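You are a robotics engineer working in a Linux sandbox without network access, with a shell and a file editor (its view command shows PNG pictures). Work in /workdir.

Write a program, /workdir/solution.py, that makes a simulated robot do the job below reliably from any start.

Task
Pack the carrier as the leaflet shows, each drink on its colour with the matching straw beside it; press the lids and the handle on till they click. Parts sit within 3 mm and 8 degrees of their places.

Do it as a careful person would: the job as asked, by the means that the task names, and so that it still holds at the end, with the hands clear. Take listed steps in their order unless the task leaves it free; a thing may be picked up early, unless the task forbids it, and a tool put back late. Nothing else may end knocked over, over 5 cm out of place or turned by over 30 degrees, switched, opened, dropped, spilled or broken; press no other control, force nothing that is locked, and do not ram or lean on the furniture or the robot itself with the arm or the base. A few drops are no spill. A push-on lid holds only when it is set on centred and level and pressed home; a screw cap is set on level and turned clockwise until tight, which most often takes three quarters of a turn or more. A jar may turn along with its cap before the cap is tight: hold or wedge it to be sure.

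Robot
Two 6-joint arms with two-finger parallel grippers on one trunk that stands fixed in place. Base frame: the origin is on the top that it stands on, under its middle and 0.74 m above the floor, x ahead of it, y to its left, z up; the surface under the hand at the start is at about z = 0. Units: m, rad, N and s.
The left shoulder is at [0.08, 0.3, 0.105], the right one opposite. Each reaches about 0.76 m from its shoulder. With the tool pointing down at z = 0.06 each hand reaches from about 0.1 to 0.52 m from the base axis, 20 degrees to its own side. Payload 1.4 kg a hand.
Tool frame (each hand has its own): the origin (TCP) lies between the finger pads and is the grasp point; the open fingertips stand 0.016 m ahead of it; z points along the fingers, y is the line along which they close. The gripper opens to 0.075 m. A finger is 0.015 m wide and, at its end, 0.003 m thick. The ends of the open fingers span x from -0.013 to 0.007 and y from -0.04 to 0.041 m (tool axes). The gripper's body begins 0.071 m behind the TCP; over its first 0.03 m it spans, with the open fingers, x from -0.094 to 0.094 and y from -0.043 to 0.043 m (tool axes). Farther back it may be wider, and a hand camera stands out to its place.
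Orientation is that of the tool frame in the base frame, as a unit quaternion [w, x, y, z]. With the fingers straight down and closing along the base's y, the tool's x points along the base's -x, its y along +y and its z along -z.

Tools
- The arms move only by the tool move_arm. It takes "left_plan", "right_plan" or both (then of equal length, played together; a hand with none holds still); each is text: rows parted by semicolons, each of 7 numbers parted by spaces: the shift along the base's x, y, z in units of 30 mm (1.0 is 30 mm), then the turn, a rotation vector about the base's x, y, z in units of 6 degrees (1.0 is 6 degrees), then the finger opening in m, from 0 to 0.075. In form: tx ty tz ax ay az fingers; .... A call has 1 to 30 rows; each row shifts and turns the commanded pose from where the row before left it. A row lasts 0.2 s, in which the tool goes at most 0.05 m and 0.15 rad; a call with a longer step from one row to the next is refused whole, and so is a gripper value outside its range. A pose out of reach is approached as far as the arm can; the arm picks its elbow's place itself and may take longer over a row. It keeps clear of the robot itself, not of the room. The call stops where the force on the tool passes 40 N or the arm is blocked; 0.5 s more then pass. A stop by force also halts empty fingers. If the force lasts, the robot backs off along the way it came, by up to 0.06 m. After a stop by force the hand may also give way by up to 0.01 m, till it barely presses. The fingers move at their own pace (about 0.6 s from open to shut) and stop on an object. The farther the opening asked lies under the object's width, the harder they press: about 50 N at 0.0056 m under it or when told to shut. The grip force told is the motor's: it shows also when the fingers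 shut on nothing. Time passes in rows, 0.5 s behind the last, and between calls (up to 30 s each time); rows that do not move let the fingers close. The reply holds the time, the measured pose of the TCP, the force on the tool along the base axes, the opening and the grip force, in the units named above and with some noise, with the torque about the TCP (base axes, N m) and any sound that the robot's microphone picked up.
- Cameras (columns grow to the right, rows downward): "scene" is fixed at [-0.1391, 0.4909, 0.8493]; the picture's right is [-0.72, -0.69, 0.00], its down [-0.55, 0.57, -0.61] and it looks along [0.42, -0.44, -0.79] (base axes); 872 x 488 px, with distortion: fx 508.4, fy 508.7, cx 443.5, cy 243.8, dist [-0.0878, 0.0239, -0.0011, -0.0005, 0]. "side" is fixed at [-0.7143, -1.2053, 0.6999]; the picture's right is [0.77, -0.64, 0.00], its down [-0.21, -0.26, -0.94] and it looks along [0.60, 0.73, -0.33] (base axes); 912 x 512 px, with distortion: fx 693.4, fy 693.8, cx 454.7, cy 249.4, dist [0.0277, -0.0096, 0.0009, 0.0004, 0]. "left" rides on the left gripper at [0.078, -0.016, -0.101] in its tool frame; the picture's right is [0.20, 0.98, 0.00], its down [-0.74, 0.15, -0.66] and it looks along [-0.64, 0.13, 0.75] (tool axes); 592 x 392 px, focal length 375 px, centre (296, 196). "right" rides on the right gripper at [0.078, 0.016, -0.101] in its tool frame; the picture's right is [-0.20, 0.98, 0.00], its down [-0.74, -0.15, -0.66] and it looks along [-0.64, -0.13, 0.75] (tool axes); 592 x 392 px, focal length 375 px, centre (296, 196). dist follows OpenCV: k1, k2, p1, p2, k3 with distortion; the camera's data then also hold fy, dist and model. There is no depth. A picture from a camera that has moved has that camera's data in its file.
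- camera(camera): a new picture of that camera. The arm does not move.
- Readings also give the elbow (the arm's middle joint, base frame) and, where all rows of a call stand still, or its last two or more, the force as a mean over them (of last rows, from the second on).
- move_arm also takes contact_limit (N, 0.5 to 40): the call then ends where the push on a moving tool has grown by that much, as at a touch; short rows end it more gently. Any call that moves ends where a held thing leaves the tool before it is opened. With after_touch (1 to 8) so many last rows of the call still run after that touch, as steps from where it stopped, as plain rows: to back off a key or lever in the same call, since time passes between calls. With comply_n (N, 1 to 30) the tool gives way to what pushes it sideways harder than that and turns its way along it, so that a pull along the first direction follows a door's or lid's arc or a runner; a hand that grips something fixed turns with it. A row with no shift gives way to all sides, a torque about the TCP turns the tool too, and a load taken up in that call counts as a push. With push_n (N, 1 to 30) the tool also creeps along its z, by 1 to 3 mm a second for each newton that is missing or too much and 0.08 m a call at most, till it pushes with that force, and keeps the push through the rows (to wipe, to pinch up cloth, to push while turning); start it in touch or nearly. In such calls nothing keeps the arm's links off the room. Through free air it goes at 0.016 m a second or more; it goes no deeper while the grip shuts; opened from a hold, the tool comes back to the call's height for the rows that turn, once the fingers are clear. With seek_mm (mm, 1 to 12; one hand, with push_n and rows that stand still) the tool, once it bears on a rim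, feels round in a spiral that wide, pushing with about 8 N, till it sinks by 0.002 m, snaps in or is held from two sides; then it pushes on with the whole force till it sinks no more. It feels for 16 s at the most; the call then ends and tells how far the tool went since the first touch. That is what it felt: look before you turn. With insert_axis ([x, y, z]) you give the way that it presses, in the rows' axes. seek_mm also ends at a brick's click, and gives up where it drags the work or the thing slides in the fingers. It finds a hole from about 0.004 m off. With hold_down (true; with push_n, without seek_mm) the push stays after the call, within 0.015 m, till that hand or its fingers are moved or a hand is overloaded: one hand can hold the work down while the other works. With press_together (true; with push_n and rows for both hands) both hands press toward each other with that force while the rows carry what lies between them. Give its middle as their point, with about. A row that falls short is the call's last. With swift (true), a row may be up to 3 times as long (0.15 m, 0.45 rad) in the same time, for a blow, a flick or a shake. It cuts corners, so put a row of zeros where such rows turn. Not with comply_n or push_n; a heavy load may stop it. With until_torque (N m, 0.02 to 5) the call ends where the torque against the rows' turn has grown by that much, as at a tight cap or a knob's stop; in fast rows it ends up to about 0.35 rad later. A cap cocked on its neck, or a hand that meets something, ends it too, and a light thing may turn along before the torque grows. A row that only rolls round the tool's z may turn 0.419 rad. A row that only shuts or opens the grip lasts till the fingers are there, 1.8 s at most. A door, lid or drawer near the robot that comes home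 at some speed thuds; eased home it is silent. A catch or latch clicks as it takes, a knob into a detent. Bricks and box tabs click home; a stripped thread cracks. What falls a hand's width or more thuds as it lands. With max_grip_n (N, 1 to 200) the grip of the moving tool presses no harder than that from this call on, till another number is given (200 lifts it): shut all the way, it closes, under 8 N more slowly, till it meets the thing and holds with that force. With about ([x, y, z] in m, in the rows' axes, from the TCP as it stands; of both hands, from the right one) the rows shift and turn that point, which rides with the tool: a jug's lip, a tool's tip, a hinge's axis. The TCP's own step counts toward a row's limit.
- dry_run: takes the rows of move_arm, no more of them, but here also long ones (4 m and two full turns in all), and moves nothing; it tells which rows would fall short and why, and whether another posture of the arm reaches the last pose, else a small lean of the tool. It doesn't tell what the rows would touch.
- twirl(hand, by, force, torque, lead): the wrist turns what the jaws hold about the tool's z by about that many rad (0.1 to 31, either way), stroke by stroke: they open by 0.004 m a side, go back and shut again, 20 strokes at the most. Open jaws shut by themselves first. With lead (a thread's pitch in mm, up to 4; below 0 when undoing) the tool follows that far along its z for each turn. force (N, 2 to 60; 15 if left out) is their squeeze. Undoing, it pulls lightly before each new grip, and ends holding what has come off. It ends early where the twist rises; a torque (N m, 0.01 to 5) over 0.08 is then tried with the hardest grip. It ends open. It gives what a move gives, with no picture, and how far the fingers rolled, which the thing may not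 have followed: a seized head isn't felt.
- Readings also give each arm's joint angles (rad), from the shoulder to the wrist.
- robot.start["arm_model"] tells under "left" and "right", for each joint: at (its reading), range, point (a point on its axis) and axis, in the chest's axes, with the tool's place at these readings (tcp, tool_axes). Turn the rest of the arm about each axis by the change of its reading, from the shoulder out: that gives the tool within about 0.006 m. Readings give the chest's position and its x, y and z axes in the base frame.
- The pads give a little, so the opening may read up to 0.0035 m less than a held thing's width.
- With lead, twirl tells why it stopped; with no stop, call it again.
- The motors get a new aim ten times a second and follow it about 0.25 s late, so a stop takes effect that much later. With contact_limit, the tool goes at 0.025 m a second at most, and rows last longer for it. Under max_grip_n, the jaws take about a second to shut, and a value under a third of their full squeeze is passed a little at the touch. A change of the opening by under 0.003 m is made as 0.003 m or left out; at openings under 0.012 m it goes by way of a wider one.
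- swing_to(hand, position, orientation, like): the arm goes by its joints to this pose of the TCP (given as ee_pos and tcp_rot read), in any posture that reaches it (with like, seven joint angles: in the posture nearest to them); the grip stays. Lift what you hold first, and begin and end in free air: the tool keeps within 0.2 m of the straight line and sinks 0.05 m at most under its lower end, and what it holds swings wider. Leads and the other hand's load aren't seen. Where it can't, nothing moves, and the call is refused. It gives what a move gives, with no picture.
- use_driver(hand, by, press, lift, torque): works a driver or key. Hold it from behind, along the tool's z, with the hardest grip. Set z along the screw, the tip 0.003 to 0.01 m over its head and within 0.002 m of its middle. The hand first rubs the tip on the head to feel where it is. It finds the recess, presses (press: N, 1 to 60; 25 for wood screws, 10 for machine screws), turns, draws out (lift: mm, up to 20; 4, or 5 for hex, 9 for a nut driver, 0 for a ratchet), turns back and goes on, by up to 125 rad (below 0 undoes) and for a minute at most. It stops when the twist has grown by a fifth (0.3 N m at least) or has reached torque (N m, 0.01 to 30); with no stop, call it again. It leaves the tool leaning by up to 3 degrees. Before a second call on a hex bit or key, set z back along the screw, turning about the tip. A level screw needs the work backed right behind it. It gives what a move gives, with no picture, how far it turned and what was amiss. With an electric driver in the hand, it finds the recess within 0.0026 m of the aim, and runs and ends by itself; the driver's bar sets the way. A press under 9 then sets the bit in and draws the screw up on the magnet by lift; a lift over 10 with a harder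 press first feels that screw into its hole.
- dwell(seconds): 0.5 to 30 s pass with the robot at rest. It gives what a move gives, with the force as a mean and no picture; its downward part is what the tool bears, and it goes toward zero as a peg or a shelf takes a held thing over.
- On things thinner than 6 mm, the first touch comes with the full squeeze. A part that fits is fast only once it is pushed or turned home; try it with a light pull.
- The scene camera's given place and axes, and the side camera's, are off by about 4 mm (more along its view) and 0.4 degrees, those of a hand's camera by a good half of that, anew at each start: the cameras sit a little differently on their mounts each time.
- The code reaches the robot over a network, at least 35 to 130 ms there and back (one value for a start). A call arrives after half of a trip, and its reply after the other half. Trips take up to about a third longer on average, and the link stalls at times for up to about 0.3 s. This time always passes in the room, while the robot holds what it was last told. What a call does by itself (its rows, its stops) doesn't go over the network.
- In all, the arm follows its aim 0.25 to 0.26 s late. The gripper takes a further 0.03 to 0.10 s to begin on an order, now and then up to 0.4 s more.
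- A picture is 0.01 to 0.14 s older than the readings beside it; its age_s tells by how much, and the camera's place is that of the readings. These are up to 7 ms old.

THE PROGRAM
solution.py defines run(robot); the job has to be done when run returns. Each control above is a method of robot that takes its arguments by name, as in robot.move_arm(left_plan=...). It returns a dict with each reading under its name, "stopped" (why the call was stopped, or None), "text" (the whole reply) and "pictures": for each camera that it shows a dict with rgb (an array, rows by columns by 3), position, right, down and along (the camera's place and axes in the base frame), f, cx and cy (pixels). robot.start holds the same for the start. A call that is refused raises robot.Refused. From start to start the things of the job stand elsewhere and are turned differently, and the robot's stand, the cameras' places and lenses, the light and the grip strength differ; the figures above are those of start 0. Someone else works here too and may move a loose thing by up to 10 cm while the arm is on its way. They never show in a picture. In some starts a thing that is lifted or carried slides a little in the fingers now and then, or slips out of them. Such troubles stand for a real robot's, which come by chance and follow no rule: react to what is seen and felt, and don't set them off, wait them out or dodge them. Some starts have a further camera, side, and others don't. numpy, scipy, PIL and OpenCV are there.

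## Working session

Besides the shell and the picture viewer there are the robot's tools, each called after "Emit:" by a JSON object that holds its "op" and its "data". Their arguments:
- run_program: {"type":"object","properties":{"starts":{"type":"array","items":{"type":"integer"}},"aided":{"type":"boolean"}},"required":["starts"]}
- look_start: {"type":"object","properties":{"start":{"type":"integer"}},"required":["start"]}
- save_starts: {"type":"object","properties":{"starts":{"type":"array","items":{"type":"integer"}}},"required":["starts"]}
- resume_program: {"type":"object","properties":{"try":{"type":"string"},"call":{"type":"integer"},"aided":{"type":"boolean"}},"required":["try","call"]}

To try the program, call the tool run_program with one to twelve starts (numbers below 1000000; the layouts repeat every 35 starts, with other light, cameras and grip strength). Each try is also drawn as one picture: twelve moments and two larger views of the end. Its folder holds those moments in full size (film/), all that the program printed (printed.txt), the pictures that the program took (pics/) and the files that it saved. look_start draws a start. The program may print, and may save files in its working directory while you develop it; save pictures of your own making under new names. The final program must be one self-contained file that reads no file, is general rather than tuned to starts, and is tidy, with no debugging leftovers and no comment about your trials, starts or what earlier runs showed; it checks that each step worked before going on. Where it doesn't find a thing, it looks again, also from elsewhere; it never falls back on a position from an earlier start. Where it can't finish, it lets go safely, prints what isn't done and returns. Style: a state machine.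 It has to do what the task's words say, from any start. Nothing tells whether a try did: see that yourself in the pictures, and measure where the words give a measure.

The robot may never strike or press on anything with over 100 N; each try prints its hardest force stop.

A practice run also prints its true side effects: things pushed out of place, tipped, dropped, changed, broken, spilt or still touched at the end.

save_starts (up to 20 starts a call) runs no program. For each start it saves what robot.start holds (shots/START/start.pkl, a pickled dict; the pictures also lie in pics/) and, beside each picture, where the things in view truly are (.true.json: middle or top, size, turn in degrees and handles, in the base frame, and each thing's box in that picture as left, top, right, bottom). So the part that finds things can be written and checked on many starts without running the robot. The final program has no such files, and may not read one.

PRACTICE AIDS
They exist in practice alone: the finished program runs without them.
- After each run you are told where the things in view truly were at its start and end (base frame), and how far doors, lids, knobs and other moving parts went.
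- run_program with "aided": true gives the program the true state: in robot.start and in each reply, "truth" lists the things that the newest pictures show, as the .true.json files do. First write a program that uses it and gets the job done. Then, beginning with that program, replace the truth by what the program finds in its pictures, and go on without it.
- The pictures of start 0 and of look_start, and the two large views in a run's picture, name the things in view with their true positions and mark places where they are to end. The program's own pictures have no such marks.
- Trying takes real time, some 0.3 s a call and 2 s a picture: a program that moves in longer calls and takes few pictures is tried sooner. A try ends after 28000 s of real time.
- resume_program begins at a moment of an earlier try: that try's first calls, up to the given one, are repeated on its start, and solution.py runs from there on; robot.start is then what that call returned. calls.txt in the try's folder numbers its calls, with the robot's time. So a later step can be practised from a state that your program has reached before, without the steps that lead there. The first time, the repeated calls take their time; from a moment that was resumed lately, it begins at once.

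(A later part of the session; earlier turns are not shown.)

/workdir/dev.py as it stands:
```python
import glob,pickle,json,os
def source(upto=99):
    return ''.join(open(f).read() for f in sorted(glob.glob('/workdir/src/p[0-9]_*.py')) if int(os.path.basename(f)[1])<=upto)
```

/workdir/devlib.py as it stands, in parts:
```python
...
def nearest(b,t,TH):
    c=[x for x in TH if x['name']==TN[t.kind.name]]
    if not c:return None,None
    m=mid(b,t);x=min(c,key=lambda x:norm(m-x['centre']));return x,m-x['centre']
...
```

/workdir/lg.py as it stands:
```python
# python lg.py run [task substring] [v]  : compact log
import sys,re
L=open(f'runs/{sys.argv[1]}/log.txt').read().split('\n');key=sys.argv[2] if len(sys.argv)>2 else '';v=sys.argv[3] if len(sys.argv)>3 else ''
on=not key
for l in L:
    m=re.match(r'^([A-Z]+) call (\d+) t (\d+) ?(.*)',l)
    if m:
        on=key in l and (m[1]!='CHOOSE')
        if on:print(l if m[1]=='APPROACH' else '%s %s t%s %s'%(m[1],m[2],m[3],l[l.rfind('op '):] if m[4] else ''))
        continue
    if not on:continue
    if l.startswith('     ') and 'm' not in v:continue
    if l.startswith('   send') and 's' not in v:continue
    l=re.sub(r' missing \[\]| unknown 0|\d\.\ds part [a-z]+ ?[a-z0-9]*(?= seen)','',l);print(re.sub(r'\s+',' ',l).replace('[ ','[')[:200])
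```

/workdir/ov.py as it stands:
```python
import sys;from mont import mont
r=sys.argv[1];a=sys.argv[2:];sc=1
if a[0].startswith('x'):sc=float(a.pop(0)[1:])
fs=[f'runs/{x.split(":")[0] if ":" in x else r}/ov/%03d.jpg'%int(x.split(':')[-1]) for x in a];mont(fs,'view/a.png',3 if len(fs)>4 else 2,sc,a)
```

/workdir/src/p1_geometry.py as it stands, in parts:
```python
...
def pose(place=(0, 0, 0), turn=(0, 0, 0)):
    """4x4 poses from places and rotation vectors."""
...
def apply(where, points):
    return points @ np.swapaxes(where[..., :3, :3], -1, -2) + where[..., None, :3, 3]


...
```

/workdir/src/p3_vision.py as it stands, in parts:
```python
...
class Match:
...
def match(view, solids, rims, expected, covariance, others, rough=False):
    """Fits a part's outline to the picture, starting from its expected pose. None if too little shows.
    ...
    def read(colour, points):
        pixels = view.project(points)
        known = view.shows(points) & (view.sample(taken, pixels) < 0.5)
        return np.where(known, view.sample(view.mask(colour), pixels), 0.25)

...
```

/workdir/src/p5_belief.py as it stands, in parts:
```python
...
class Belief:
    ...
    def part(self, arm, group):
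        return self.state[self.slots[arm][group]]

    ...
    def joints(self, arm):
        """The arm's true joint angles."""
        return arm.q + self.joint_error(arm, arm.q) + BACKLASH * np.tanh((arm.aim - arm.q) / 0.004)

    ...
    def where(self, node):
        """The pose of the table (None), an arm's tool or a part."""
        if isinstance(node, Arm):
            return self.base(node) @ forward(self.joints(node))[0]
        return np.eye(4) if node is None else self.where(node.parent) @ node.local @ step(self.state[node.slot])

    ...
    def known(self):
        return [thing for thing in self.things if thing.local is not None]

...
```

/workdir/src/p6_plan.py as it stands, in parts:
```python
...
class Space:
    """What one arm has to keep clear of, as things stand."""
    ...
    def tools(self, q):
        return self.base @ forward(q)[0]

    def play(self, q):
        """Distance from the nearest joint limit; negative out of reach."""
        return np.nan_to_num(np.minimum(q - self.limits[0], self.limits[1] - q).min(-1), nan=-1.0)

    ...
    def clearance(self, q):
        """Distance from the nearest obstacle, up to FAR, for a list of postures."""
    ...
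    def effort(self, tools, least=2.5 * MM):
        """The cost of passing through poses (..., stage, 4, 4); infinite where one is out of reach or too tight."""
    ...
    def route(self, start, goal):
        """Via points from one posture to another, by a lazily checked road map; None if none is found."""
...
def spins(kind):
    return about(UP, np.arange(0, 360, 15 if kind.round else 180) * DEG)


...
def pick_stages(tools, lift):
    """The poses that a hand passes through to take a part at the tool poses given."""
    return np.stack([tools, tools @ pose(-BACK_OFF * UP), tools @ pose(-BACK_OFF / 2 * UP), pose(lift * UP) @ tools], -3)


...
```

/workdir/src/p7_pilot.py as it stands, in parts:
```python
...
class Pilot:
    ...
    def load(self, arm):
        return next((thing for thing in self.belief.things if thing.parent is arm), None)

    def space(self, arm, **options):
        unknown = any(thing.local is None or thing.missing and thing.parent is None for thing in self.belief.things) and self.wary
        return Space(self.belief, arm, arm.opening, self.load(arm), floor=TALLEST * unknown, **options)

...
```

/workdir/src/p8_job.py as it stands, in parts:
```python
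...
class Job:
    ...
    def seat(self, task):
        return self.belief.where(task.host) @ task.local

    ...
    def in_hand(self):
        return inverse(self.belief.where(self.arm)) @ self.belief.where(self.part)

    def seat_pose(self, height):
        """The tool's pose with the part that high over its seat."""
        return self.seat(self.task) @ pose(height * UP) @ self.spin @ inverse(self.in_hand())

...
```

```bash
cd /workdir; python lg.py 011_start7 handle s | grep -v "stops so far" | head -64 | cut -c1-190; grep -n "lid of the blue" runs/011_start7/log.txt | head -20 | cut -c1-120
```

```text
APPROACH call 457 t 808 handle left lean 68 grip (0, 0, 134) cost 4.3 op 23.1
 look 130 left seen 1 true [380. -180. 74.] tilt 0 yaw -90.0 err-vs-host [1.4 -1.2 0.2]
 look 131 left seen 1 true [380. -180. 74.] tilt 0 yaw -90.0 err-vs-host [1.3 -1. 0.3]
GRASP 467 t830 op 38.1
 look 132 left seen 1 true [380. -180. 74.] tilt 0 yaw -90.0 err-vs-host [1.3 -1. 0.3]
 settle 4 steps [1.2 -1.1 -1.3] [0.1 0.1 0.1] -> [-0.3 0.6 -0.5] [-0. 1. -0.3] 0.8
LIFT 473 t834 op 17.2
 send 10 tcp [377.8 -177.9 173.8] lag [-0.2 24.7 -34.5 32.2 15.8 -4.7] F [-3.3 10.9 -4.3] op 17.2
 look 133 left seen 1 true [380. -179. 111.] tilt 0 yaw -90.0 err-vs-host [2.1 0.3 -0.4] | off [404.5 13.4 31.2] tilt 0.3 doubt [1.1 1.6 0.7]
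CARRY 475 t837 op 17.2
ALIGN 477 t846 op 17.2
 look 134 left seen 1 true [334. 227. 103.] tilt 1 yaw -86.0 err-vs-host [-0.3 -0.4 0.4] | off [-4.1 -1.8 24. ] tilt 0.7 doubt [0.8 1.1 0.4]
 look 135 left seen 1 true [336. 226. 93.] tilt 1 yaw -85.0 err-vs-host [-0.3 -1.7 0.3] | off [-2. -0.5 13.9] tilt 1.2 doubt [0.7 0.9 0.4]
 look 136 right seen 1 true [336. 225. 93.] tilt 1 yaw -85.0 err-vs-host [-0.1 0.4 0.4] | off [-2.1 -0.2 14. ] tilt 1.2 doubt [0.6 0.6 0.3]
 settle 2 steps [0.3 -2.1 4. ] [-0.6 -1. -0. ] -> [-0.4 -0.3 -1.3] [0.3 0.3 -0.2] 1.0
INSERT 486 t859 op 17.2
 send 9 tcp [336.5 223.6 142.8] lag [-6.2 -5.1 22.4 13.6 4.5 2.5] F [-1.6 0.5 5.9] op 17.2
 look 137 left seen 1 true [338. 223. 80.] tilt 2 yaw -85.0 err-vs-host [-0.8 0.1 0.2] | off [0.8 -0.6 0.8] tilt 2.2 doubt [1.4 1.9 0.6]
PRESS 488 t862 op 17.2
 send 3 tcp [334.6 223.5 138.2] lag [-4.5 24.4 51.7 162.8 -20.5 2.9] F [-2.4 0. 11.3] op 17.2
 send 3 tcp [333.5 224.3 135.9] lag [-5.2 38.3 71.3 228.5 -34.5 2.7] F [-2.6 -0.1 14.1] op 17.2
 send 3 tcp [332.4 225.1 133.3] lag [-6.1 53.9 86.4 300.8 -48.7 2.2] F [-4. -0.6 17.9] op 17.2
 send 3 tcp [334. 223.7 141.6] lag [0. 0. 0. 0. 0. 0.] F [-1.8 0.5 3.2] op 17.2
SETBACK the left arm stopped: stopped in row 3 (left hand): the arm was blocked; the commanded pose is now the measured one
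RECOVER 492 t867 op 17.2
CARRY 494 t870 op 17.2
ALIGN 495 t871 op 17.2
 look 138 left seen 1 true [329. 226. 96.] tilt 2 yaw -86.0 err-vs-host [-1.3 -0. -0.1] | off [-4. -9.5 16.5] tilt 2.2 doubt [1. 1.4 0.4]
 look 139 left seen 1 true [334. 224. 90.] tilt 1 yaw -86.0 err-vs-host [-1.1 0.2 0.2] | off [-1.5 -3.3 10.7] tilt 1.4 doubt [0.8 1.1 0.4]
 look 140 right seen 1 true [335. 224. 90.] tilt 1 yaw -86.0 err-vs-host [-1.1 0.2 0.2] | off [-1.3 -1.8 10.8] tilt 1.0 doubt [0.8 0.7 0.3]
 settle 8 steps [1.9 -1.2 7.2] [-0.8 -0.7 -0. ] -> [3.4 -2.8 3.5] [-0.5 0.1 -0. ] 5.8
INSERT 510 t889 op 17.2
 send 9 tcp [333.4 221.9 140.3] lag [6.7 -2.7 23.8 -5.8 -16.8 -1.9] F [-4. 1.6 7.6] op 17.2
 look 141 left seen 1 true [337. 223. 79.] tilt 1 yaw -85.0 err-vs-host [0.3 -0.5 -0.1] | off [1.6 2.3 -0.6] tilt 0.1 doubt [0.7 0.7 0.3]
PRESS 512 t892 op 17.2
 send 3 tcp [333.4 221.1 137.5] lag [8.1 17.5 59.7 154.4 -42.3 -6.3] F [-7.4 2. 15.3] op 17.2
 send 3 tcp [332.3 222.7 133.9] lag [7.4 31.8 72.3 232.1 -60.3 -8.5] F [-10.2 0.7 21. ] op 17.2
 send 3 tcp [331.7 222.1 131.7] lag [9.1 42.6 91.8 307. -73.4 -8.5] F [-11.5 4.1 22.1] op 17.2
 send 3 tcp [331.3 222.2 130.5] lag [9.3 55.1 113.3 380.7 -88.3 -8.7] F [-15.7 1.4 27.3] op 17.2
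 send 3 tcp [331.3 222.2 130.5] lag [9.2 68.3 136.1 456.5 -103.9 -8.8] F [-14.7 2.3 26.6] op 17.2
 send 3 tcp [331.4 222.1 130.6] lag [9.2 81. 159. 532.6 -119.3 -8.9] F [-15.1 2.9 26.5] op 17.2
 send 3 tcp [331.4 222.1 130.5] lag [9.3 94.4 181.1 609.9 -135. -9.1] F [-15.1 2. 27.1] op 17.2
 send 31 tcp [339.4 221.1 143.2] lag [0. 0. 0. 0. 0. 0.] F [-0.5 0.3 3.2] op 17.2
SETBACK the left arm stopped: stopped in row 7 (left hand): the force on the tool passed its limit at 43 N (the readings are from after the stop); the commanded pose is now the measured one
RECOVER 520 t901 op 17.2
CARRY 522 t904 op 17.2
ALIGN 523 t905 op 17.2
 look 142 left seen 1 true [328. 224. 99.] tilt 4 yaw -86.0 err-vs-host [0.6 0. 0.9] | off [-1.2 -12.9 20.7] tilt 4.5 doubt [1.3 2. 0.6]
 look 143 left seen 1 true [333. 223. 93.] tilt 1 yaw -86.0 err-vs-host [0.2 0.7 -0.1] | off [0.1 -3.8 13.5] tilt 0.8 doubt [1. 1.5 0.5]
 look 144 right seen 1 true [333. 224. 93.] tilt 1 yaw -86.0 err-vs-host [0.8 0.9 0.5] | off [-0.7 -2.8 14. ] tilt 0.6 doubt [1. 0.8 0.4]
 settle 8 steps [2.8 -0.5 4. ] [0.3 -0.5 -0.2] -> [3.1 -2. 3.3] [-0.5 -0. 0.4] 4.9
INSERT 536 t917 op 17.2
 send 9 tcp [334.3 221.8 138.8] lag [1.9 -0.8 26.5 -16.1 -9.6 0.1] F [-3.9 1. 9.3] op 17.2
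 look 145 left seen 1 true [337. 223. 79.] tilt 1 yaw -86.0 err-vs-host [0.9 0.4 -0.9] | off [0.3 1.5 -1.4] tilt 0.5 doubt [0.8 0.7 0.4]
PRESS 538 t919 op 17.2
 send 3 tcp [333.4 220.7 135.9] lag [4. 22.7 64.5 140.9 -34.6 -1.5] F [-8.2 2.4 18.2] op 17.2
 send 3 tcp [332.2 220.9 132.6] lag [5.7 34.2 83.1 212.9 -49.7 0.1] F [-15. 4. 23.7] op 17.2
 send 3 tcp [331.1 220.9 129.5] lag [7.9 46. 100.7 288. -63.5 -0.5] F [-14.7 5. 27. ] op 17.2
 send 3 tcp [330.9 221. 128.2] lag [7.4 57.3 122.5 364.3 -75.5 -1.2] F [-20.4 5. 31.2] op 17.2
 send 3 tcp [332.3 222.4 137.3] lag [0. 0. 0. 0. 0. 0.] F [-4.4 2.6 4.1] op 17.2
SETBACK the left arm stopped: stopped in row 3 (left hand): the force on the tool passed its limit at 40 N (the readings are from after the stop); the commanded pose is now the measured one
RECOVER 543 t926 op 17.2
CARRY 545 t928 op 17.2
ALIGN 546 t930 op 17.2
483:APPROACH call 190 t 307 lid of the blue drink left lean 15 grip (0, 0, 28) cost 1.7 op 51.7
494:GRASP call 197 t 320 lid of the blue drink left lean 15 grip (0, 0, 28) cost 1.7 op 58.5
499:LIFT call 202 t 324 lid of the blue drink left lean 15 grip (0, 0, 28) cost 1.7 op 39.6
504:CARRY call 204 t 326 lid of the blue drink left lean 15 grip (0, 0, 28) cost 1.7 op 39.6
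505:ALIGN call 206 t 333 lid of the blue drink left lean 15 grip (0, 0, 28) cost 1.7 op 39.6
528:INSERT call 212 t 338 lid of the blue drink left lean 15 grip (0, 0, 28) cost 1.7 op 39.6
539:PRESS call 214 t 340 lid of the blue drink left lean 15 grip (0, 0, 28) cost 1.7 op 39.6
558:RELEASE call 223 t 350 lid of the blue drink left lean 15 grip (0, 0, 28) cost 1.7 op 39.6
561:CHECK call 225 t 355 lid of the blue drink left lean 15 grip (0, 0, 28) cost 1.7 op 51.7
573:CHOOSE call 226 t 355 lid of the blue drink left lean 15 grip (0, 0, 28) cost 1.7 op 51.7
```

```bash
cd /workdir; python lg.py 011_start1 "blue drink" | head -30; echo; python lg.py 011_start4 "lid of the pink" | head -30; for s in 0 1 2 3 4 5 6 7; do echo $s $(grep -c "heard" runs/011_start$s/log.txt) $(grep "heard" runs/011_start$s/log.txt | sed 's/.*heard: //' | cut -c1-12 | tr '\n' ' '); done
```

```text
APPROACH call 85 t 146 blue drink right lean 15 grip (0, 0, 72) cost 0.2 op 75.0
 look 30 right seen 0 true [438. -13. 50.] tilt 0 yaw -162.0 err-vs-host [-220.3 -572.6 -3.3]
 look 31 right seen 0 true [438. -13. 50.] tilt 0 yaw -162.0 err-vs-host [-220.3 -572.6 -3.3]
GRASP 92 t160 op 71.9
 look 32 right seen 0 true [438. -13. 50.] tilt 0 yaw -162.0 err-vs-host [-220.3 -572.6 -3.3]
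 settle 0 steps [0.7 0.2 -0.6] [-0.1 0. 0.1] -> [0.7 0.2 -0.6] [-0.1 0. 0.1] 0.8
SETBACK the fingers closed to 0 mm
RECOVER 94 t165 op 0.0
APPROACH call 97 t 170 blue drink right lean 15 grip (0, 0, 72) cost 0.2 op 72.4
 look 33 right seen 0 true [438. -13. 50.] tilt 0 yaw -162.0 err-vs-host [-220.3 -572.6 -3.3]
 look 34 right seen 0 true [438. -13. 50.] tilt 0 yaw -162.0 err-vs-host [-220.3 -572.6 -3.3]
GRASP 103 t177 op 72.4
 look 35 right seen 0 true [438. -13. 50.] tilt 0 yaw -162.0 err-vs-host [-220.3 -572.6 -3.3]
 settle 3 steps [0.9 -0.6 -1.5] [-0.2 -0.1 0.1] -> [0.1 0.6 0.5] [-0.1 0.1 -0. ] 0.6
SETBACK the fingers closed to 0 mm
RECOVER 108 t184 op 0.0
APPROACH call 139 t 226 blue drink right lean 15 grip (0, 0, 72) cost 0.2 op 71.9
 look 44 right seen 0 true [438. -13. 50.] tilt 0 yaw -162.0 err-vs-host [-220. -572.4 -3.3]
 look 45 right seen 0 true [438. -13. 50.] tilt 0 yaw -162.0 err-vs-host [-220. -572.4 -3.3]
GRASP 146 t240 op 71.9
 look 46 right seen 0 true [438. -13. 50.] tilt 0 yaw -162.0 err-vs-host [-220. -572.4 -3.3]
 settle 0 steps [0. -0.9 -0.4] [-0.1 -0.1 -0. ] -> [0. -0.9 -0.4] [-0.1 -0.1 -0. ] 0.7
SETBACK the fingers closed to 0 mm
RECOVER 148 t245 op 0.0
APPROACH call 151 t 250 blue drink right lean 15 grip (0, 0, 72) cost 0.2 op 72.4
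 look 47 right seen 0 true [438. -13. 50.] tilt 0 yaw -162.0 err-vs-host [-220. -572.4 -3.3]
 look 48 right seen 0 true [438. -13. 50.] tilt 0 yaw -162.0 err-vs-host [-220. -572.4 -3.3]
GRASP 157 t256 op 72.4
 look 49 right seen 0 true [438. -13. 50.] tilt 0 yaw -162.0 err-vs-host [-220. -572.4 -3.3]
 settle 2 steps [0.8 -0.3 -1.4] [-0.1 -0. 0. ] -> [0.4 0. 0.5] [-0.1 0. -0.1] 0.5

APPROACH call 136 t 316 lid of the pink drink left lean 30 grip (0, 0, 28) cost 2.5 op 63.9
 look 45 left seen 1 true [360. -157. 14.] tilt 0 yaw -90.0 err-vs-host [0.1 -0. -0.6]
 look 46 left seen 1 true [360. -157. 14.] tilt 0 yaw -90.0 err-vs-host [0.1 -0.2 -0.6]
GRASP 143 t328 op 58.8
 look 47 left seen 0 true [360. -157. 14.] tilt 0 yaw -90.0 err-vs-host [0.1 -0.2 -0.6] missing ['lid 4']
SETBACK the part isn't between the fingers
RECOVER 144 t328 op 58.8
APPROACH call 151 t 342 lid of the pink drink left lean 30 grip (0, 0, 28) cost 2.4 op 58.8
 look 50 left seen 1 true [341. -181. 14.] tilt 0 yaw -89.0 err-vs-host [0.5 -0.8 -1.1]
 look 51 left seen 1 true [341. -181. 14.] tilt 0 yaw -89.0 err-vs-host [0.2 -0.6 -1. ]
GRASP 157 t354 op 58.8
 look 52 left seen 0 true [341. -181. 14.] tilt 0 yaw -89.0 err-vs-host [0.1 -0.6 -1. ] missing ['lid 4']
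SETBACK the part isn't between the fingers
RECOVER 158 t354 op 58.8
APPROACH call 267 t 532 lid of the pink drink left lean 38 grip (0, 0, 28) cost 2.8 op 51.6
 look 81 left seen 1 true [265. -245. 14.] tilt 0 yaw -90.0 err-vs-host [0.2 -0.7 -0.7]
 look 82 left seen 0 true [265. -245. 14.] tilt 0 yaw -90.0 err-vs-host [0.2 -0.7 -0.7] missing ['lid 1']
SETBACK the part isn't where it was

0 3 snap'] snap'] snap']
1 0
2 5 snap'] snap'] snap'] snap'] snap']
3 4 snap'] snap'] snap'] snap']
4 3 snap'] snap'] snap']
5 4 snap'] snap'] snap'] snap']
6 5 snap'] snap'] snap'] snap'] snap']
7 4 snap'] snap'] snap'] snap', 'stop
```

```bash
cd /workdir; python ov.py 011_start4 46 47 48 51 52 82; python lg.py 011_start7 "lid of the blue" s | cut -c1-170 | tail -22; for c in green blue yellow pink; do python lg.py 011_start0 "lid of the $c" s | grep -c snap; done
```

```text
ALIGN 206 t333 op 39.6
 look 64 left seen 1 true [299. 161. 116.] tilt 1 yaw -55.0 err-vs-host [0.1 0.6 -0.7] | off [-1.2 2.3 18.8] tilt 0.2 doubt [0.5 0.6 0.6]
 look 65 left seen 1 true [299. 162. 110.] tilt 1 yaw -55.0 err-vs-host [-0.3 -0.3 -1.1] | off [-1.4 1.9 12.4] tilt 0.2 doubt [0.4 0.5 0.6]
 settle 3 steps [-1.7 -1.6 -3.4] [0. 0.2 -0.1] -> [-0.6 0.4 -0.1] [0.1 -0.2 -1.2] 0.9
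INSERT 212 t338 op 39.6
 send 7 tcp [294.2 161.5 117.6] lag [-1.4 -1.5 29.3 -29.5 -3.3 5.7] F [2.8 -2.6 6.1] op 39.6
 look 66 left seen 1 true [299. 161. 104.] tilt 1 yaw -54.0 err-vs-host [0.1 0. -1.8] | off [-0.6 2.3 5.7] tilt 1.0 doubt [0.4 0.5 0.5]
PRESS 214 t340 op 39.6
 send 3 tcp [291.7 159.7 115.2] lag [-1.6 26.2 43.1 0.3 14.8 4.1] F [1.9 -1.5 11.3] op 39.6
 send 3 tcp [291.2 159.1 114.7] lag [0.1 40.4 53.5 13.8 15.3 4.3] F [0.3 -0.2 14.6] op 39.6
 send 3 tcp [291.5 159.5 114.2] lag [-1.7 52.8 65.5 26.7 17.9 4.5] F [-0.4 -0.9 18.3] op 39.6
 send 3 tcp [292. 160.3 113.4] lag [-3.9 65.8 75.8 41.3 18.4 4.7] F [0. -0.2 20.9] op 39.6
 send 3 tcp [290.8 160.7 109.5] lag [-5.1 69.4 83.7 52.9 22.6 5.1] F [0.5 -0.5 23.7] op 39.6
 send 3 tcp [290.3 160.7 108.5] lag [-4.4 83.9 91.8 67.8 23.5 5.4] F [1.3 -0.3 28.4] op 39.6
 send 3 tcp [289.5 160.1 108.1] lag [-2.5 96.1 104.8 77.9 24.9 5.3] F [2.2 -0.6 30.2] op 39.6
 send 6 tcp [293.5 159. 115.1] lag [-4.8 12.1 11.1 2.9 0.7 -4.5] F [-0.8 1.9 4.7] op 39.6
 look 67 left seen 1 true [298. 158. 101.] tilt 4 yaw -54.0 err-vs-host [-1.5 -1.8 -0.9] | off [2. -0.4 3.6] tilt 3.9 doubt [0.8 1. 1.1]
RELEASE 223 t350 op 39.6
 send 1 tcp [294.2 158.9 116.2] lag [-5.1 13.9 13.7 3.7 0.5 -4.5] F [0. 0.1 0.7] op 51.7
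 send 11 tcp [278.8 169.3 171. ] lag [-0.6 -13.3 -21.9 15.2 0.3 -0.7] F [0. -1.5 -2.9] op 51.7
CHECK 225 t355 op 51.7
 look 68 left seen 1 true [297. 159. 98.] tilt 0 yaw -54.0 err-vs-host [-0. -2. -1.4] | off [1. -0.1 0.1] tilt 0.1 doubt [0.4 0.4 0.3]
1
0
1
1
```

View /workdir/view/a.png

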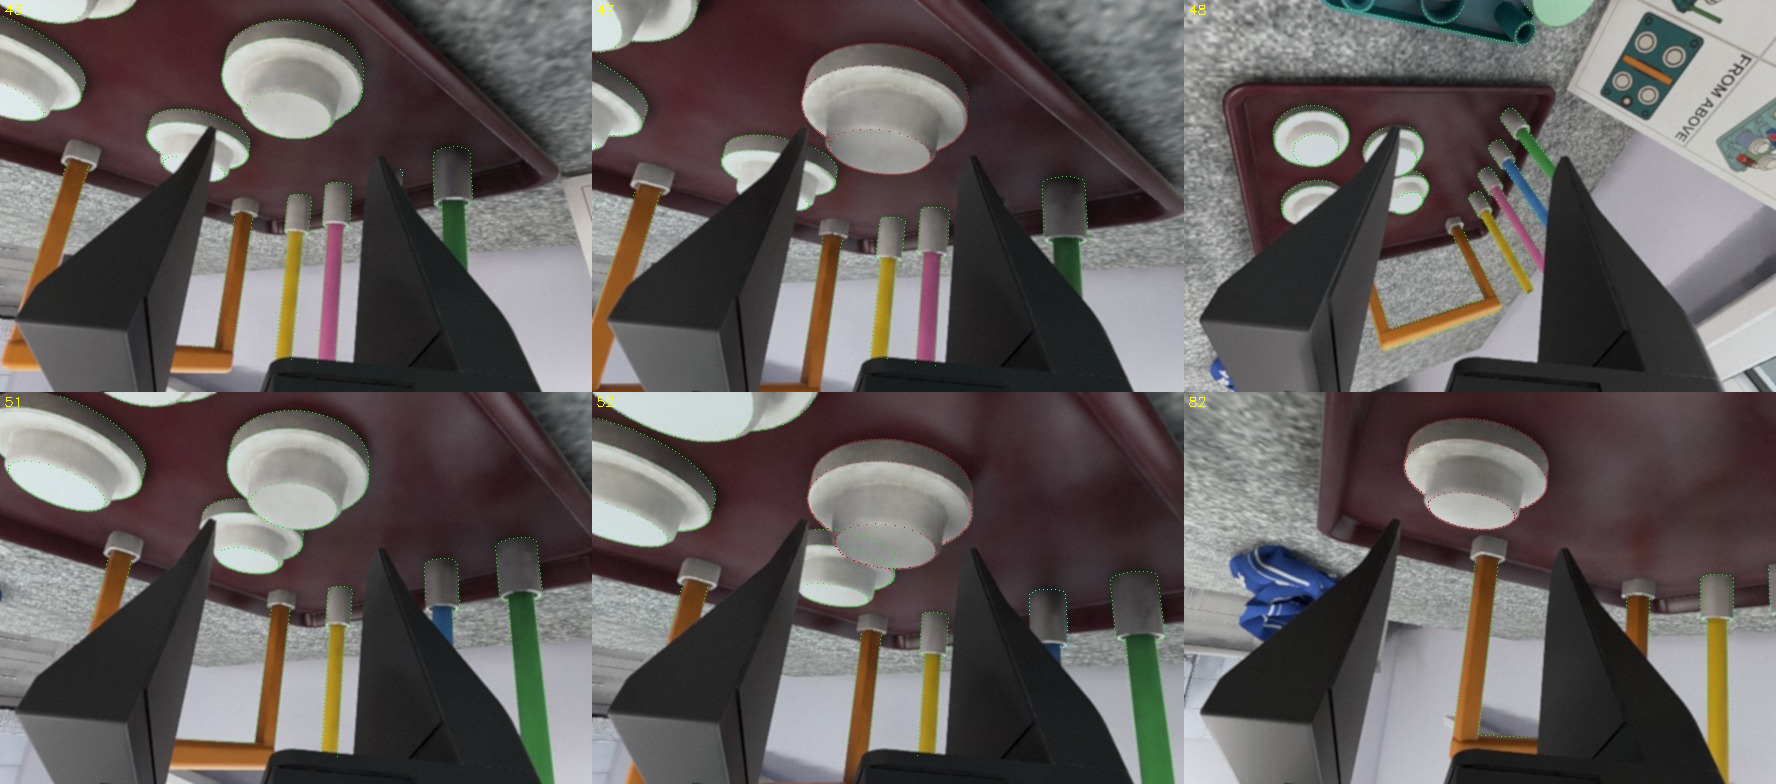

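```bash
cd /workdir
cat > an16.py <<'EOF'
from rp import *
# collect all laden route problems of run 011
P=[]
for s in range(8):
    run=f'011_start{s}'
    for f in sorted(glob.glob(f'runs/{run}/st/*_CARRY.pkl')): P.append(f)
print(len(P))
def prob(f):
    j=load(f)['job'];b=j.belief;kind=j.part.kind
    sp=Space(b,j.arm,j.arm.opening+.01,ignore=[j.part]);turns=spins(kind);tools=j.seat(j.task)@turns@inverse(j.in_hand());c=sp.effort(pick_stages(tools,kind.depth+HOVER),least=0.)
    k=c.argmin();j.spin=turns[k];g=sp.joints(j.seat_pose(kind.depth+HOVER));return j,j.pilot.space(j.arm),b.joints(j.arm),g
if __name__=='__main__':
  for f in [x for x in P if 'start5' in x][8:9]+[x for x in P if 'start0' in x][:1]:
    j,sp,q,g=prob(f);print(f,j.part.name,len(sp.points),q/DEG,g/DEG)
    Q=np.linspace(q,g,200);t=time.time();c=sp.clearance(Q);print('per posture ms',(time.time()-t)/200*1000);print(c[::8]*1000);print(np.degrees(np.arccos((sp.tools(Q)@sp.held)[::8,2,2])))
    for e in(q,g):
        L=sp.joints(pose(np.linspace(0,.16,9)[:,None]*UP)@sp.tools(e));print('lift play',sp.play(L)/DEG,'gap',sp.clearance(np.nan_to_num(L))*1000)
    import cProfile,pstats;pr=cProfile.Profile();pr.enable();r=sp.route(q,g);pr.disable();print(r is not None);pstats.Stats(pr).sort_stats('tottime').print_stats(6)
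EOF
OMP_NUM_THREADS=1 timeout 500 python an16.py 2>&1 | grep -v "^$" | cut -c1-200
```

```text
110
runs/011_start5/st/0265_CARRY.pkl ice pack 3509 [36.2 40.4 58.2 70.9 -8.9 34.6] [-18.9  10.6  97.7  67.1 -14.7  66.5]
per posture ms 0.5175364017486572
[ 23.4  25.2  26.9  28.4  24.    9.1  -5.1 -11.   -9.1  -1.7  13.3  28.1  35.   35.   29.   18.4   8.4  -6.4 -10.4 -10.8 -11.1 -11.2  -7.    3.   12.2]
[0.7 0.6 0.6 0.5 0.5 0.4 0.4 0.4 0.3 0.3 0.3 0.3 0.3 0.3 0.3 0.3 0.3 0.3 0.3 0.3 0.2 0.2 0.2 0.1 0.1]
lift play [ 14.1   8.8   2.6  -5.4 -57.3 -57.3 -57.3 -57.3 -57.3] gap [23.4 35.  35.  35.  35.  35.  35.  35.  35. ]
lift play [ 17.8  13.3   8.7   3.9  -0.9  -6.1 -11.7 -17.9 -25.7] gap [12.  20.5 20.5 20.9 32.  35.  35.  35.  35. ]
False
         2093309 function calls (2092311 primitive calls) in 17.317 seconds
   Ordered by: internal time
   List reduced from 218 to 6 due to restriction <6>
   ncalls  tottime  percall  cumtime  percall filename:lineno(function)
    26956    4.746    0.000    6.537    0.000 <string>:1088(distances)
   108171    2.933    0.000    2.933    0.000 {method 'reduce' of 'numpy.ufunc' objects}
    10548    2.867    0.000    2.867    0.000 {method 'nonzero' of 'numpy.ndarray' objects}
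1175/1166    1.808    0.002   14.640    0.013 <string>:1092(clearance)
    10548    0.533    0.000    1.437    0.000 <string>:112(gap)
        1    0.410    0.410   17.317   17.317 <string>:1123(route)
runs/011_start0/st/0036_CARRY.pkl yellow drink 3134 [ -1.4 -10.1 119.3  56.7  -0.1  -1.7] [-31.3  31.6  66.3  67.2  -0.4  -0.8]
per posture ms 0.19968390464782715
[21.2 24.5 27.6 30.4 33.  34.9 32.2 31.9 33.6 35.  35.  35.  35.  35.  35.  35.  34.3 28.4 27.6 24.7 20.7 19.5 18.1 16.6 14.8]
[0.7 0.7 0.6 0.6 0.6 0.6 0.5 0.5 0.5 0.4 0.4 0.4 0.3 0.3 0.3 0.3 0.2 0.2 0.2 0.2 0.1 0.1 0.1 0.  0. ]
lift play [29.6 25.1 20.5 16.1 11.6  7.1  2.4 -2.3 -7.4] gap [21.2 28.6 29.7 30.8 34.5 34.8 35.  35.  35. ]
lift play [ 19.1  14.1   8.5   2.   -6.9 -57.3 -57.3 -57.3 -57.3] gap [13.1 28.7 35.  35.  35.  35.  35.  35.  35. ]
True
         9613 function calls (9611 primitive calls) in 0.047 seconds
   Ordered by: internal time
   List reduced from 216 to 6 due to restriction <6>
   ncalls  tottime  percall  cumtime  percall filename:lineno(function)
      125    0.014    0.000    0.020    0.000 <string>:1088(distances)
       55    0.009    0.000    0.009    0.000 {method 'nonzero' of 'numpy.ndarray' objects}
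      498    0.008    0.000    0.008    0.000 {method 'reduce' of 'numpy.ufunc' objects}
        5    0.005    0.001    0.042    0.008 <string>:1092(clearance)
      125    0.001    0.000    0.001    0.000 <string>:1044(room_gap)
      115    0.001    0.000    0.001    0.000 <string>:59(apply)
```

```bash
cd /workdir; cat > tm.py <<'EOF'
import sys,re,collections
for run in sys.argv[1:]:
    L=open(f'runs/{run}/log.txt').read().split('\n');T=collections.Counter();last=None;lk=0;n=0
    for l in L:
        m=re.match(r'^([A-Z]+) call (\d+) t (\d+)',l)
        if m:
            if last:T[last[0]]+=int(m[3])-last[1]
            last=(m[1],int(m[3]))
        m=re.match(r'^  look \d+ \w+ ([\d.]+)s',l)
        if m:lk+=float(m[1]);n+=1
    print(run,dict(T),'looks',n,'%.0fs'%lk)
EOF
python tm.py 011_start2 011_start6; nproc; python -c "
import numpy,scipy,cv2;print(numpy.__version__,scipy.__version__,cv2.__version__)"; env | grep -i thread; ls -la --time-style=full-iso runs/011_start*/log.txt runs/011_start*/solution.py | awk '{print $7,$9}'
```

```text
011_start2 {'RAISE': 7, 'SURVEY': 57, 'CHOOSE': 0, 'APPROACH': 224, 'GRASP': 60, 'LIFT': 34, 'CARRY': 215, 'ALIGN': 132, 'INSERT': 49, 'RELEASE': 64, 'CHECK': 0, 'PRESS': 51, 'RECOVER': 66} looks 146 71s
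011_start6 {'RAISE': 7, 'SURVEY': 52, 'CHOOSE': 0, 'APPROACH': 214, 'GRASP': 54, 'LIFT': 33, 'CARRY': 201, 'ALIGN': 130, 'INSERT': 42, 'RELEASE': 66, 'CHECK': 0, 'PRESS': 34, 'RECOVER': 66} looks 140 68s
2
2.3.5 1.16.1 4.12.0
05:35:20.951125892 runs/011_start0/log.txt
05:02:41.729908827 runs/011_start0/solution.py
05:15:40.923076121 runs/011_start1/log.txt
05:02:40.791452416 runs/011_start1/solution.py
05:38:35.363134092 runs/011_start2/log.txt
05:01:40.211040661 runs/011_start2/solution.py
05:25:50.687101840 runs/011_start3/log.txt
05:01:39.981614041 runs/011_start3/solution.py
05:23:33.779096065 runs/011_start4/log.txt
05:02:38.631404571 runs/011_start4/solution.py
05:21:38.915091220 runs/011_start5/log.txt
05:01:41.234596127 runs/011_start5/solution.py
05:34:23.593489295 runs/011_start6/log.txt
05:01:40.463012575 runs/011_start6/solution.py
05:38:58.063135050 runs/011_start7/log.txt
05:02:38.841675531 runs/011_start7/solution.py
```

```bash
cd /workdir; cat > an17.py <<'EOF'
# disturbances: slides in hand, things moved (truth-based)
from rp import *
for run in sys.argv[1:]:
    prev={};held={};out=[]
    for f in sorted(glob.glob(f'runs/{run}/st/look*.pkl')):
        d=load(f);j=d['job'];b=j.belief;k=int(f[-7:-4])
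        for t in b.known():
            x,e=nearest(b,t,d['truth'])
            if x is None or norm(e)>.12:continue
            c=np.array(x['centre'])
            if isinstance(t.parent,Arm):
                p=apply(inverse(b.where(t.parent)),c[None])[0]
                if t.name in held and norm(p-held[t.name])>.004:out.append(f'L{k} {t.name} slid {(p-held[t.name])*1000} tilt {x["tilt"]}')
                held[t.name]=p;prev.pop(t.name,0)
            elif t.kind.name in('carrier','bottle','ice pack','handle') or norm(e)<.02 or t is j.part:
                held.pop(t.name,0)
                if t.name in prev and norm(c-prev[t.name])>.004:out.append(f'L{k} {t.name} moved {(c-prev[t.name])*1000} (task {j.task and j.task.name})')
                prev[t.name]=c
    print(run);print('\n'.join('   '+o for o in out[:14]))
EOF
OMP_NUM_THREADS=1 timeout 550 python an17.py 011_start{0..7} 010_start{2,5,8} 2>&1 | cut -c1-150
```

```text
011_start0
   L38 green drink slid [ 0.4 -6.1  0.1] tilt 1
   L74 lid 4 slid [-2.3 -3.4 -1.1] tilt 0
   L83 ice pack slid [-2.  -8.7  0.8] tilt 0
   L91 bottle slid [-1.5 -5.6 -0.1] tilt 1
   L111 pink straw slid [ 5.6 -0.4 -4.2] tilt 3
011_start1
   L18 green drink slid [ -2.  -16.    0.8] tilt 2
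   L26 pink drink slid [ -0.2 -13.2   0.3] tilt 1
   L40 yellow drink slid [-2.2 -6.3  1. ] tilt 1
011_start2
   L26 pink drink slid [ 3.1  2.6 -2. ] tilt 0
   L34 blue drink slid [ 5.2  4.2 -0.6] tilt 0
   L42 green drink slid [ 6.   5.6 -1. ] tilt 1
   L59 lid 3 slid [ 0.2 -4.1  0.2] tilt 1
   L68 lid 2 slid [-2.3 -9.5 -0.6] tilt 1
   L77 lid 1 slid [-0.7 -7.4 -0.7] tilt 0
   L86 ice pack slid [10.4  2.4 -4.6] tilt 1
   L98 bottle slid [-3.1 -2.9 -0.7] tilt 2
   L115 pink straw slid [-0.5 -6.3 -0.3] tilt 1
   L141 handle slid [  1.  -10.5  -1.9] tilt 0
011_start3
   L15 pink drink slid [  1.5 -15.1  -0.1] tilt 1
   L23 yellow drink slid [  2.5 -12.3   0. ] tilt 1
   L31 green drink slid [  2.2 -20.3  -0.4] tilt 1
   L39 blue drink slid [  6.4 -13.4  -0.8] tilt 1
   L47 lid 1 slid [ 0.8  4.9 -1.6] tilt 0
   L56 lid 2 slid [ 4.5 13.3 -2.1] tilt 0
   L65 lid 4 slid [ 7.8 11.7 -3.1] tilt 0
   L74 lid 3 slid [-2.   4.2 -0.3] tilt 0
   L83 ice pack slid [-10.5 -14.1   4.2] tilt 2
011_start4
   L17 pink drink slid [-1.1 -5.5  0.9] tilt 1
   L25 green drink slid [-1.3 -9.7  1.2] tilt 1
   L33 yellow drink slid [-2.5 -7.9  0.4] tilt 1
   L41 blue drink slid [ -1.8 -15.5   0.5] tilt 1
   L49 lid 4 moved [-19. -24.   0.] (task None)
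   L58 lid 4 slid [-5.8  6.4  1.8] tilt 0
   L67 lid 3 slid [ 3.2  3.8 -1.5] tilt 0
   L76 lid 2 slid [-6.5  9.5  1. ] tilt 0
011_start5
   L14 pink drink slid [ 0.4 -8.2  1.6] tilt 2
   L22 yellow drink slid [ 1.3 -8.3  0. ] tilt 1
   L30 green drink slid [  1.6 -14.3  -1. ] tilt 1
   L38 blue drink slid [  5.9 -15.   -0.5] tilt 0
   L46 lid 1 slid [ 2.5  3.5 -0.9] tilt 0
   L55 lid 4 slid [ 4.6 11.1 -0.9] tilt 0
011_start6
   L23 green drink slid [-5.5 -4.8  3.5] tilt 1
   L39 blue drink slid [ -6.2 -11.    2.3] tilt 1
   L47 lid 3 slid [-0.4  4.5 -0.7] tilt 0
   L65 lid 4 slid [-0.5  4.9 -0.2] tilt 0
   L100 pink straw slid [-1.8  3.6  0.5] tilt 1
   L109 green straw slid [  1.2 -19.2   0.9] tilt 0
   L118 yellow straw slid [-0.6 12.5 -0.7] tilt 1
   L127 blue straw slid [-3.2  8.5  0.8] tilt 0
011_start7
   L14 green drink slid [-2.   4.7 -0. ] tilt 0
   L30 blue drink slid [-2.6  4.8 -0.1] tilt 0
   L46 lid 2 slid [ 0.  -4.4 -1.6] tilt 1
   L55 lid 1 slid [-1.7 -5.6 -0.6] tilt 1
   L82 bottle slid [-6.4  5.8 -0.6] tilt 0
   L142 handle slid [ 3.6 -0.8 -4.8] tilt 4
   L146 carrier moved [-6.  0.  0.] (task handle)
   L146 green drink moved [-4.  1.  0.] (task handle)
   L146 blue drink moved [-4.  1.  0.] (task handle)
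   L146 yellow drink moved [-6.  0.  0.] (task handle)
   L146 pink drink moved [-6.  2.  0.] (task handle)
   L146 lid 1 moved [-6.  2.  0.] (task handle)
   L146 lid 2 moved [-4.  1.  0.] (task handle)
   L146 lid 3 moved [-4.  0.  0.] (task handle)
010_start2
   L51 blue drink slid [ 4.6  4.6 -1.5] tilt 1
010_start5
   L38 pink drink slid [ 0.4 -5.8  0.5] tilt 3
   L46 yellow drink slid [ 0.3 -6.1  0.3] tilt 2
   L54 green drink slid [ -0.1 -14.1   0.6] tilt 1
   L62 blue drink slid [  3.  -10.4  -0.5] tilt 1
   L80 lid 1 slid [ 3.4  5.9 -2.2] tilt 2
   L89 lid 4 slid [ 3.4  0.8 -2.4] tilt 4
010_start8
   L37 yellow drink slid [-2.  -3.8  0.8] tilt 1
   L45 blue drink slid [ -3.8 -11.7   0.4] tilt 1
```

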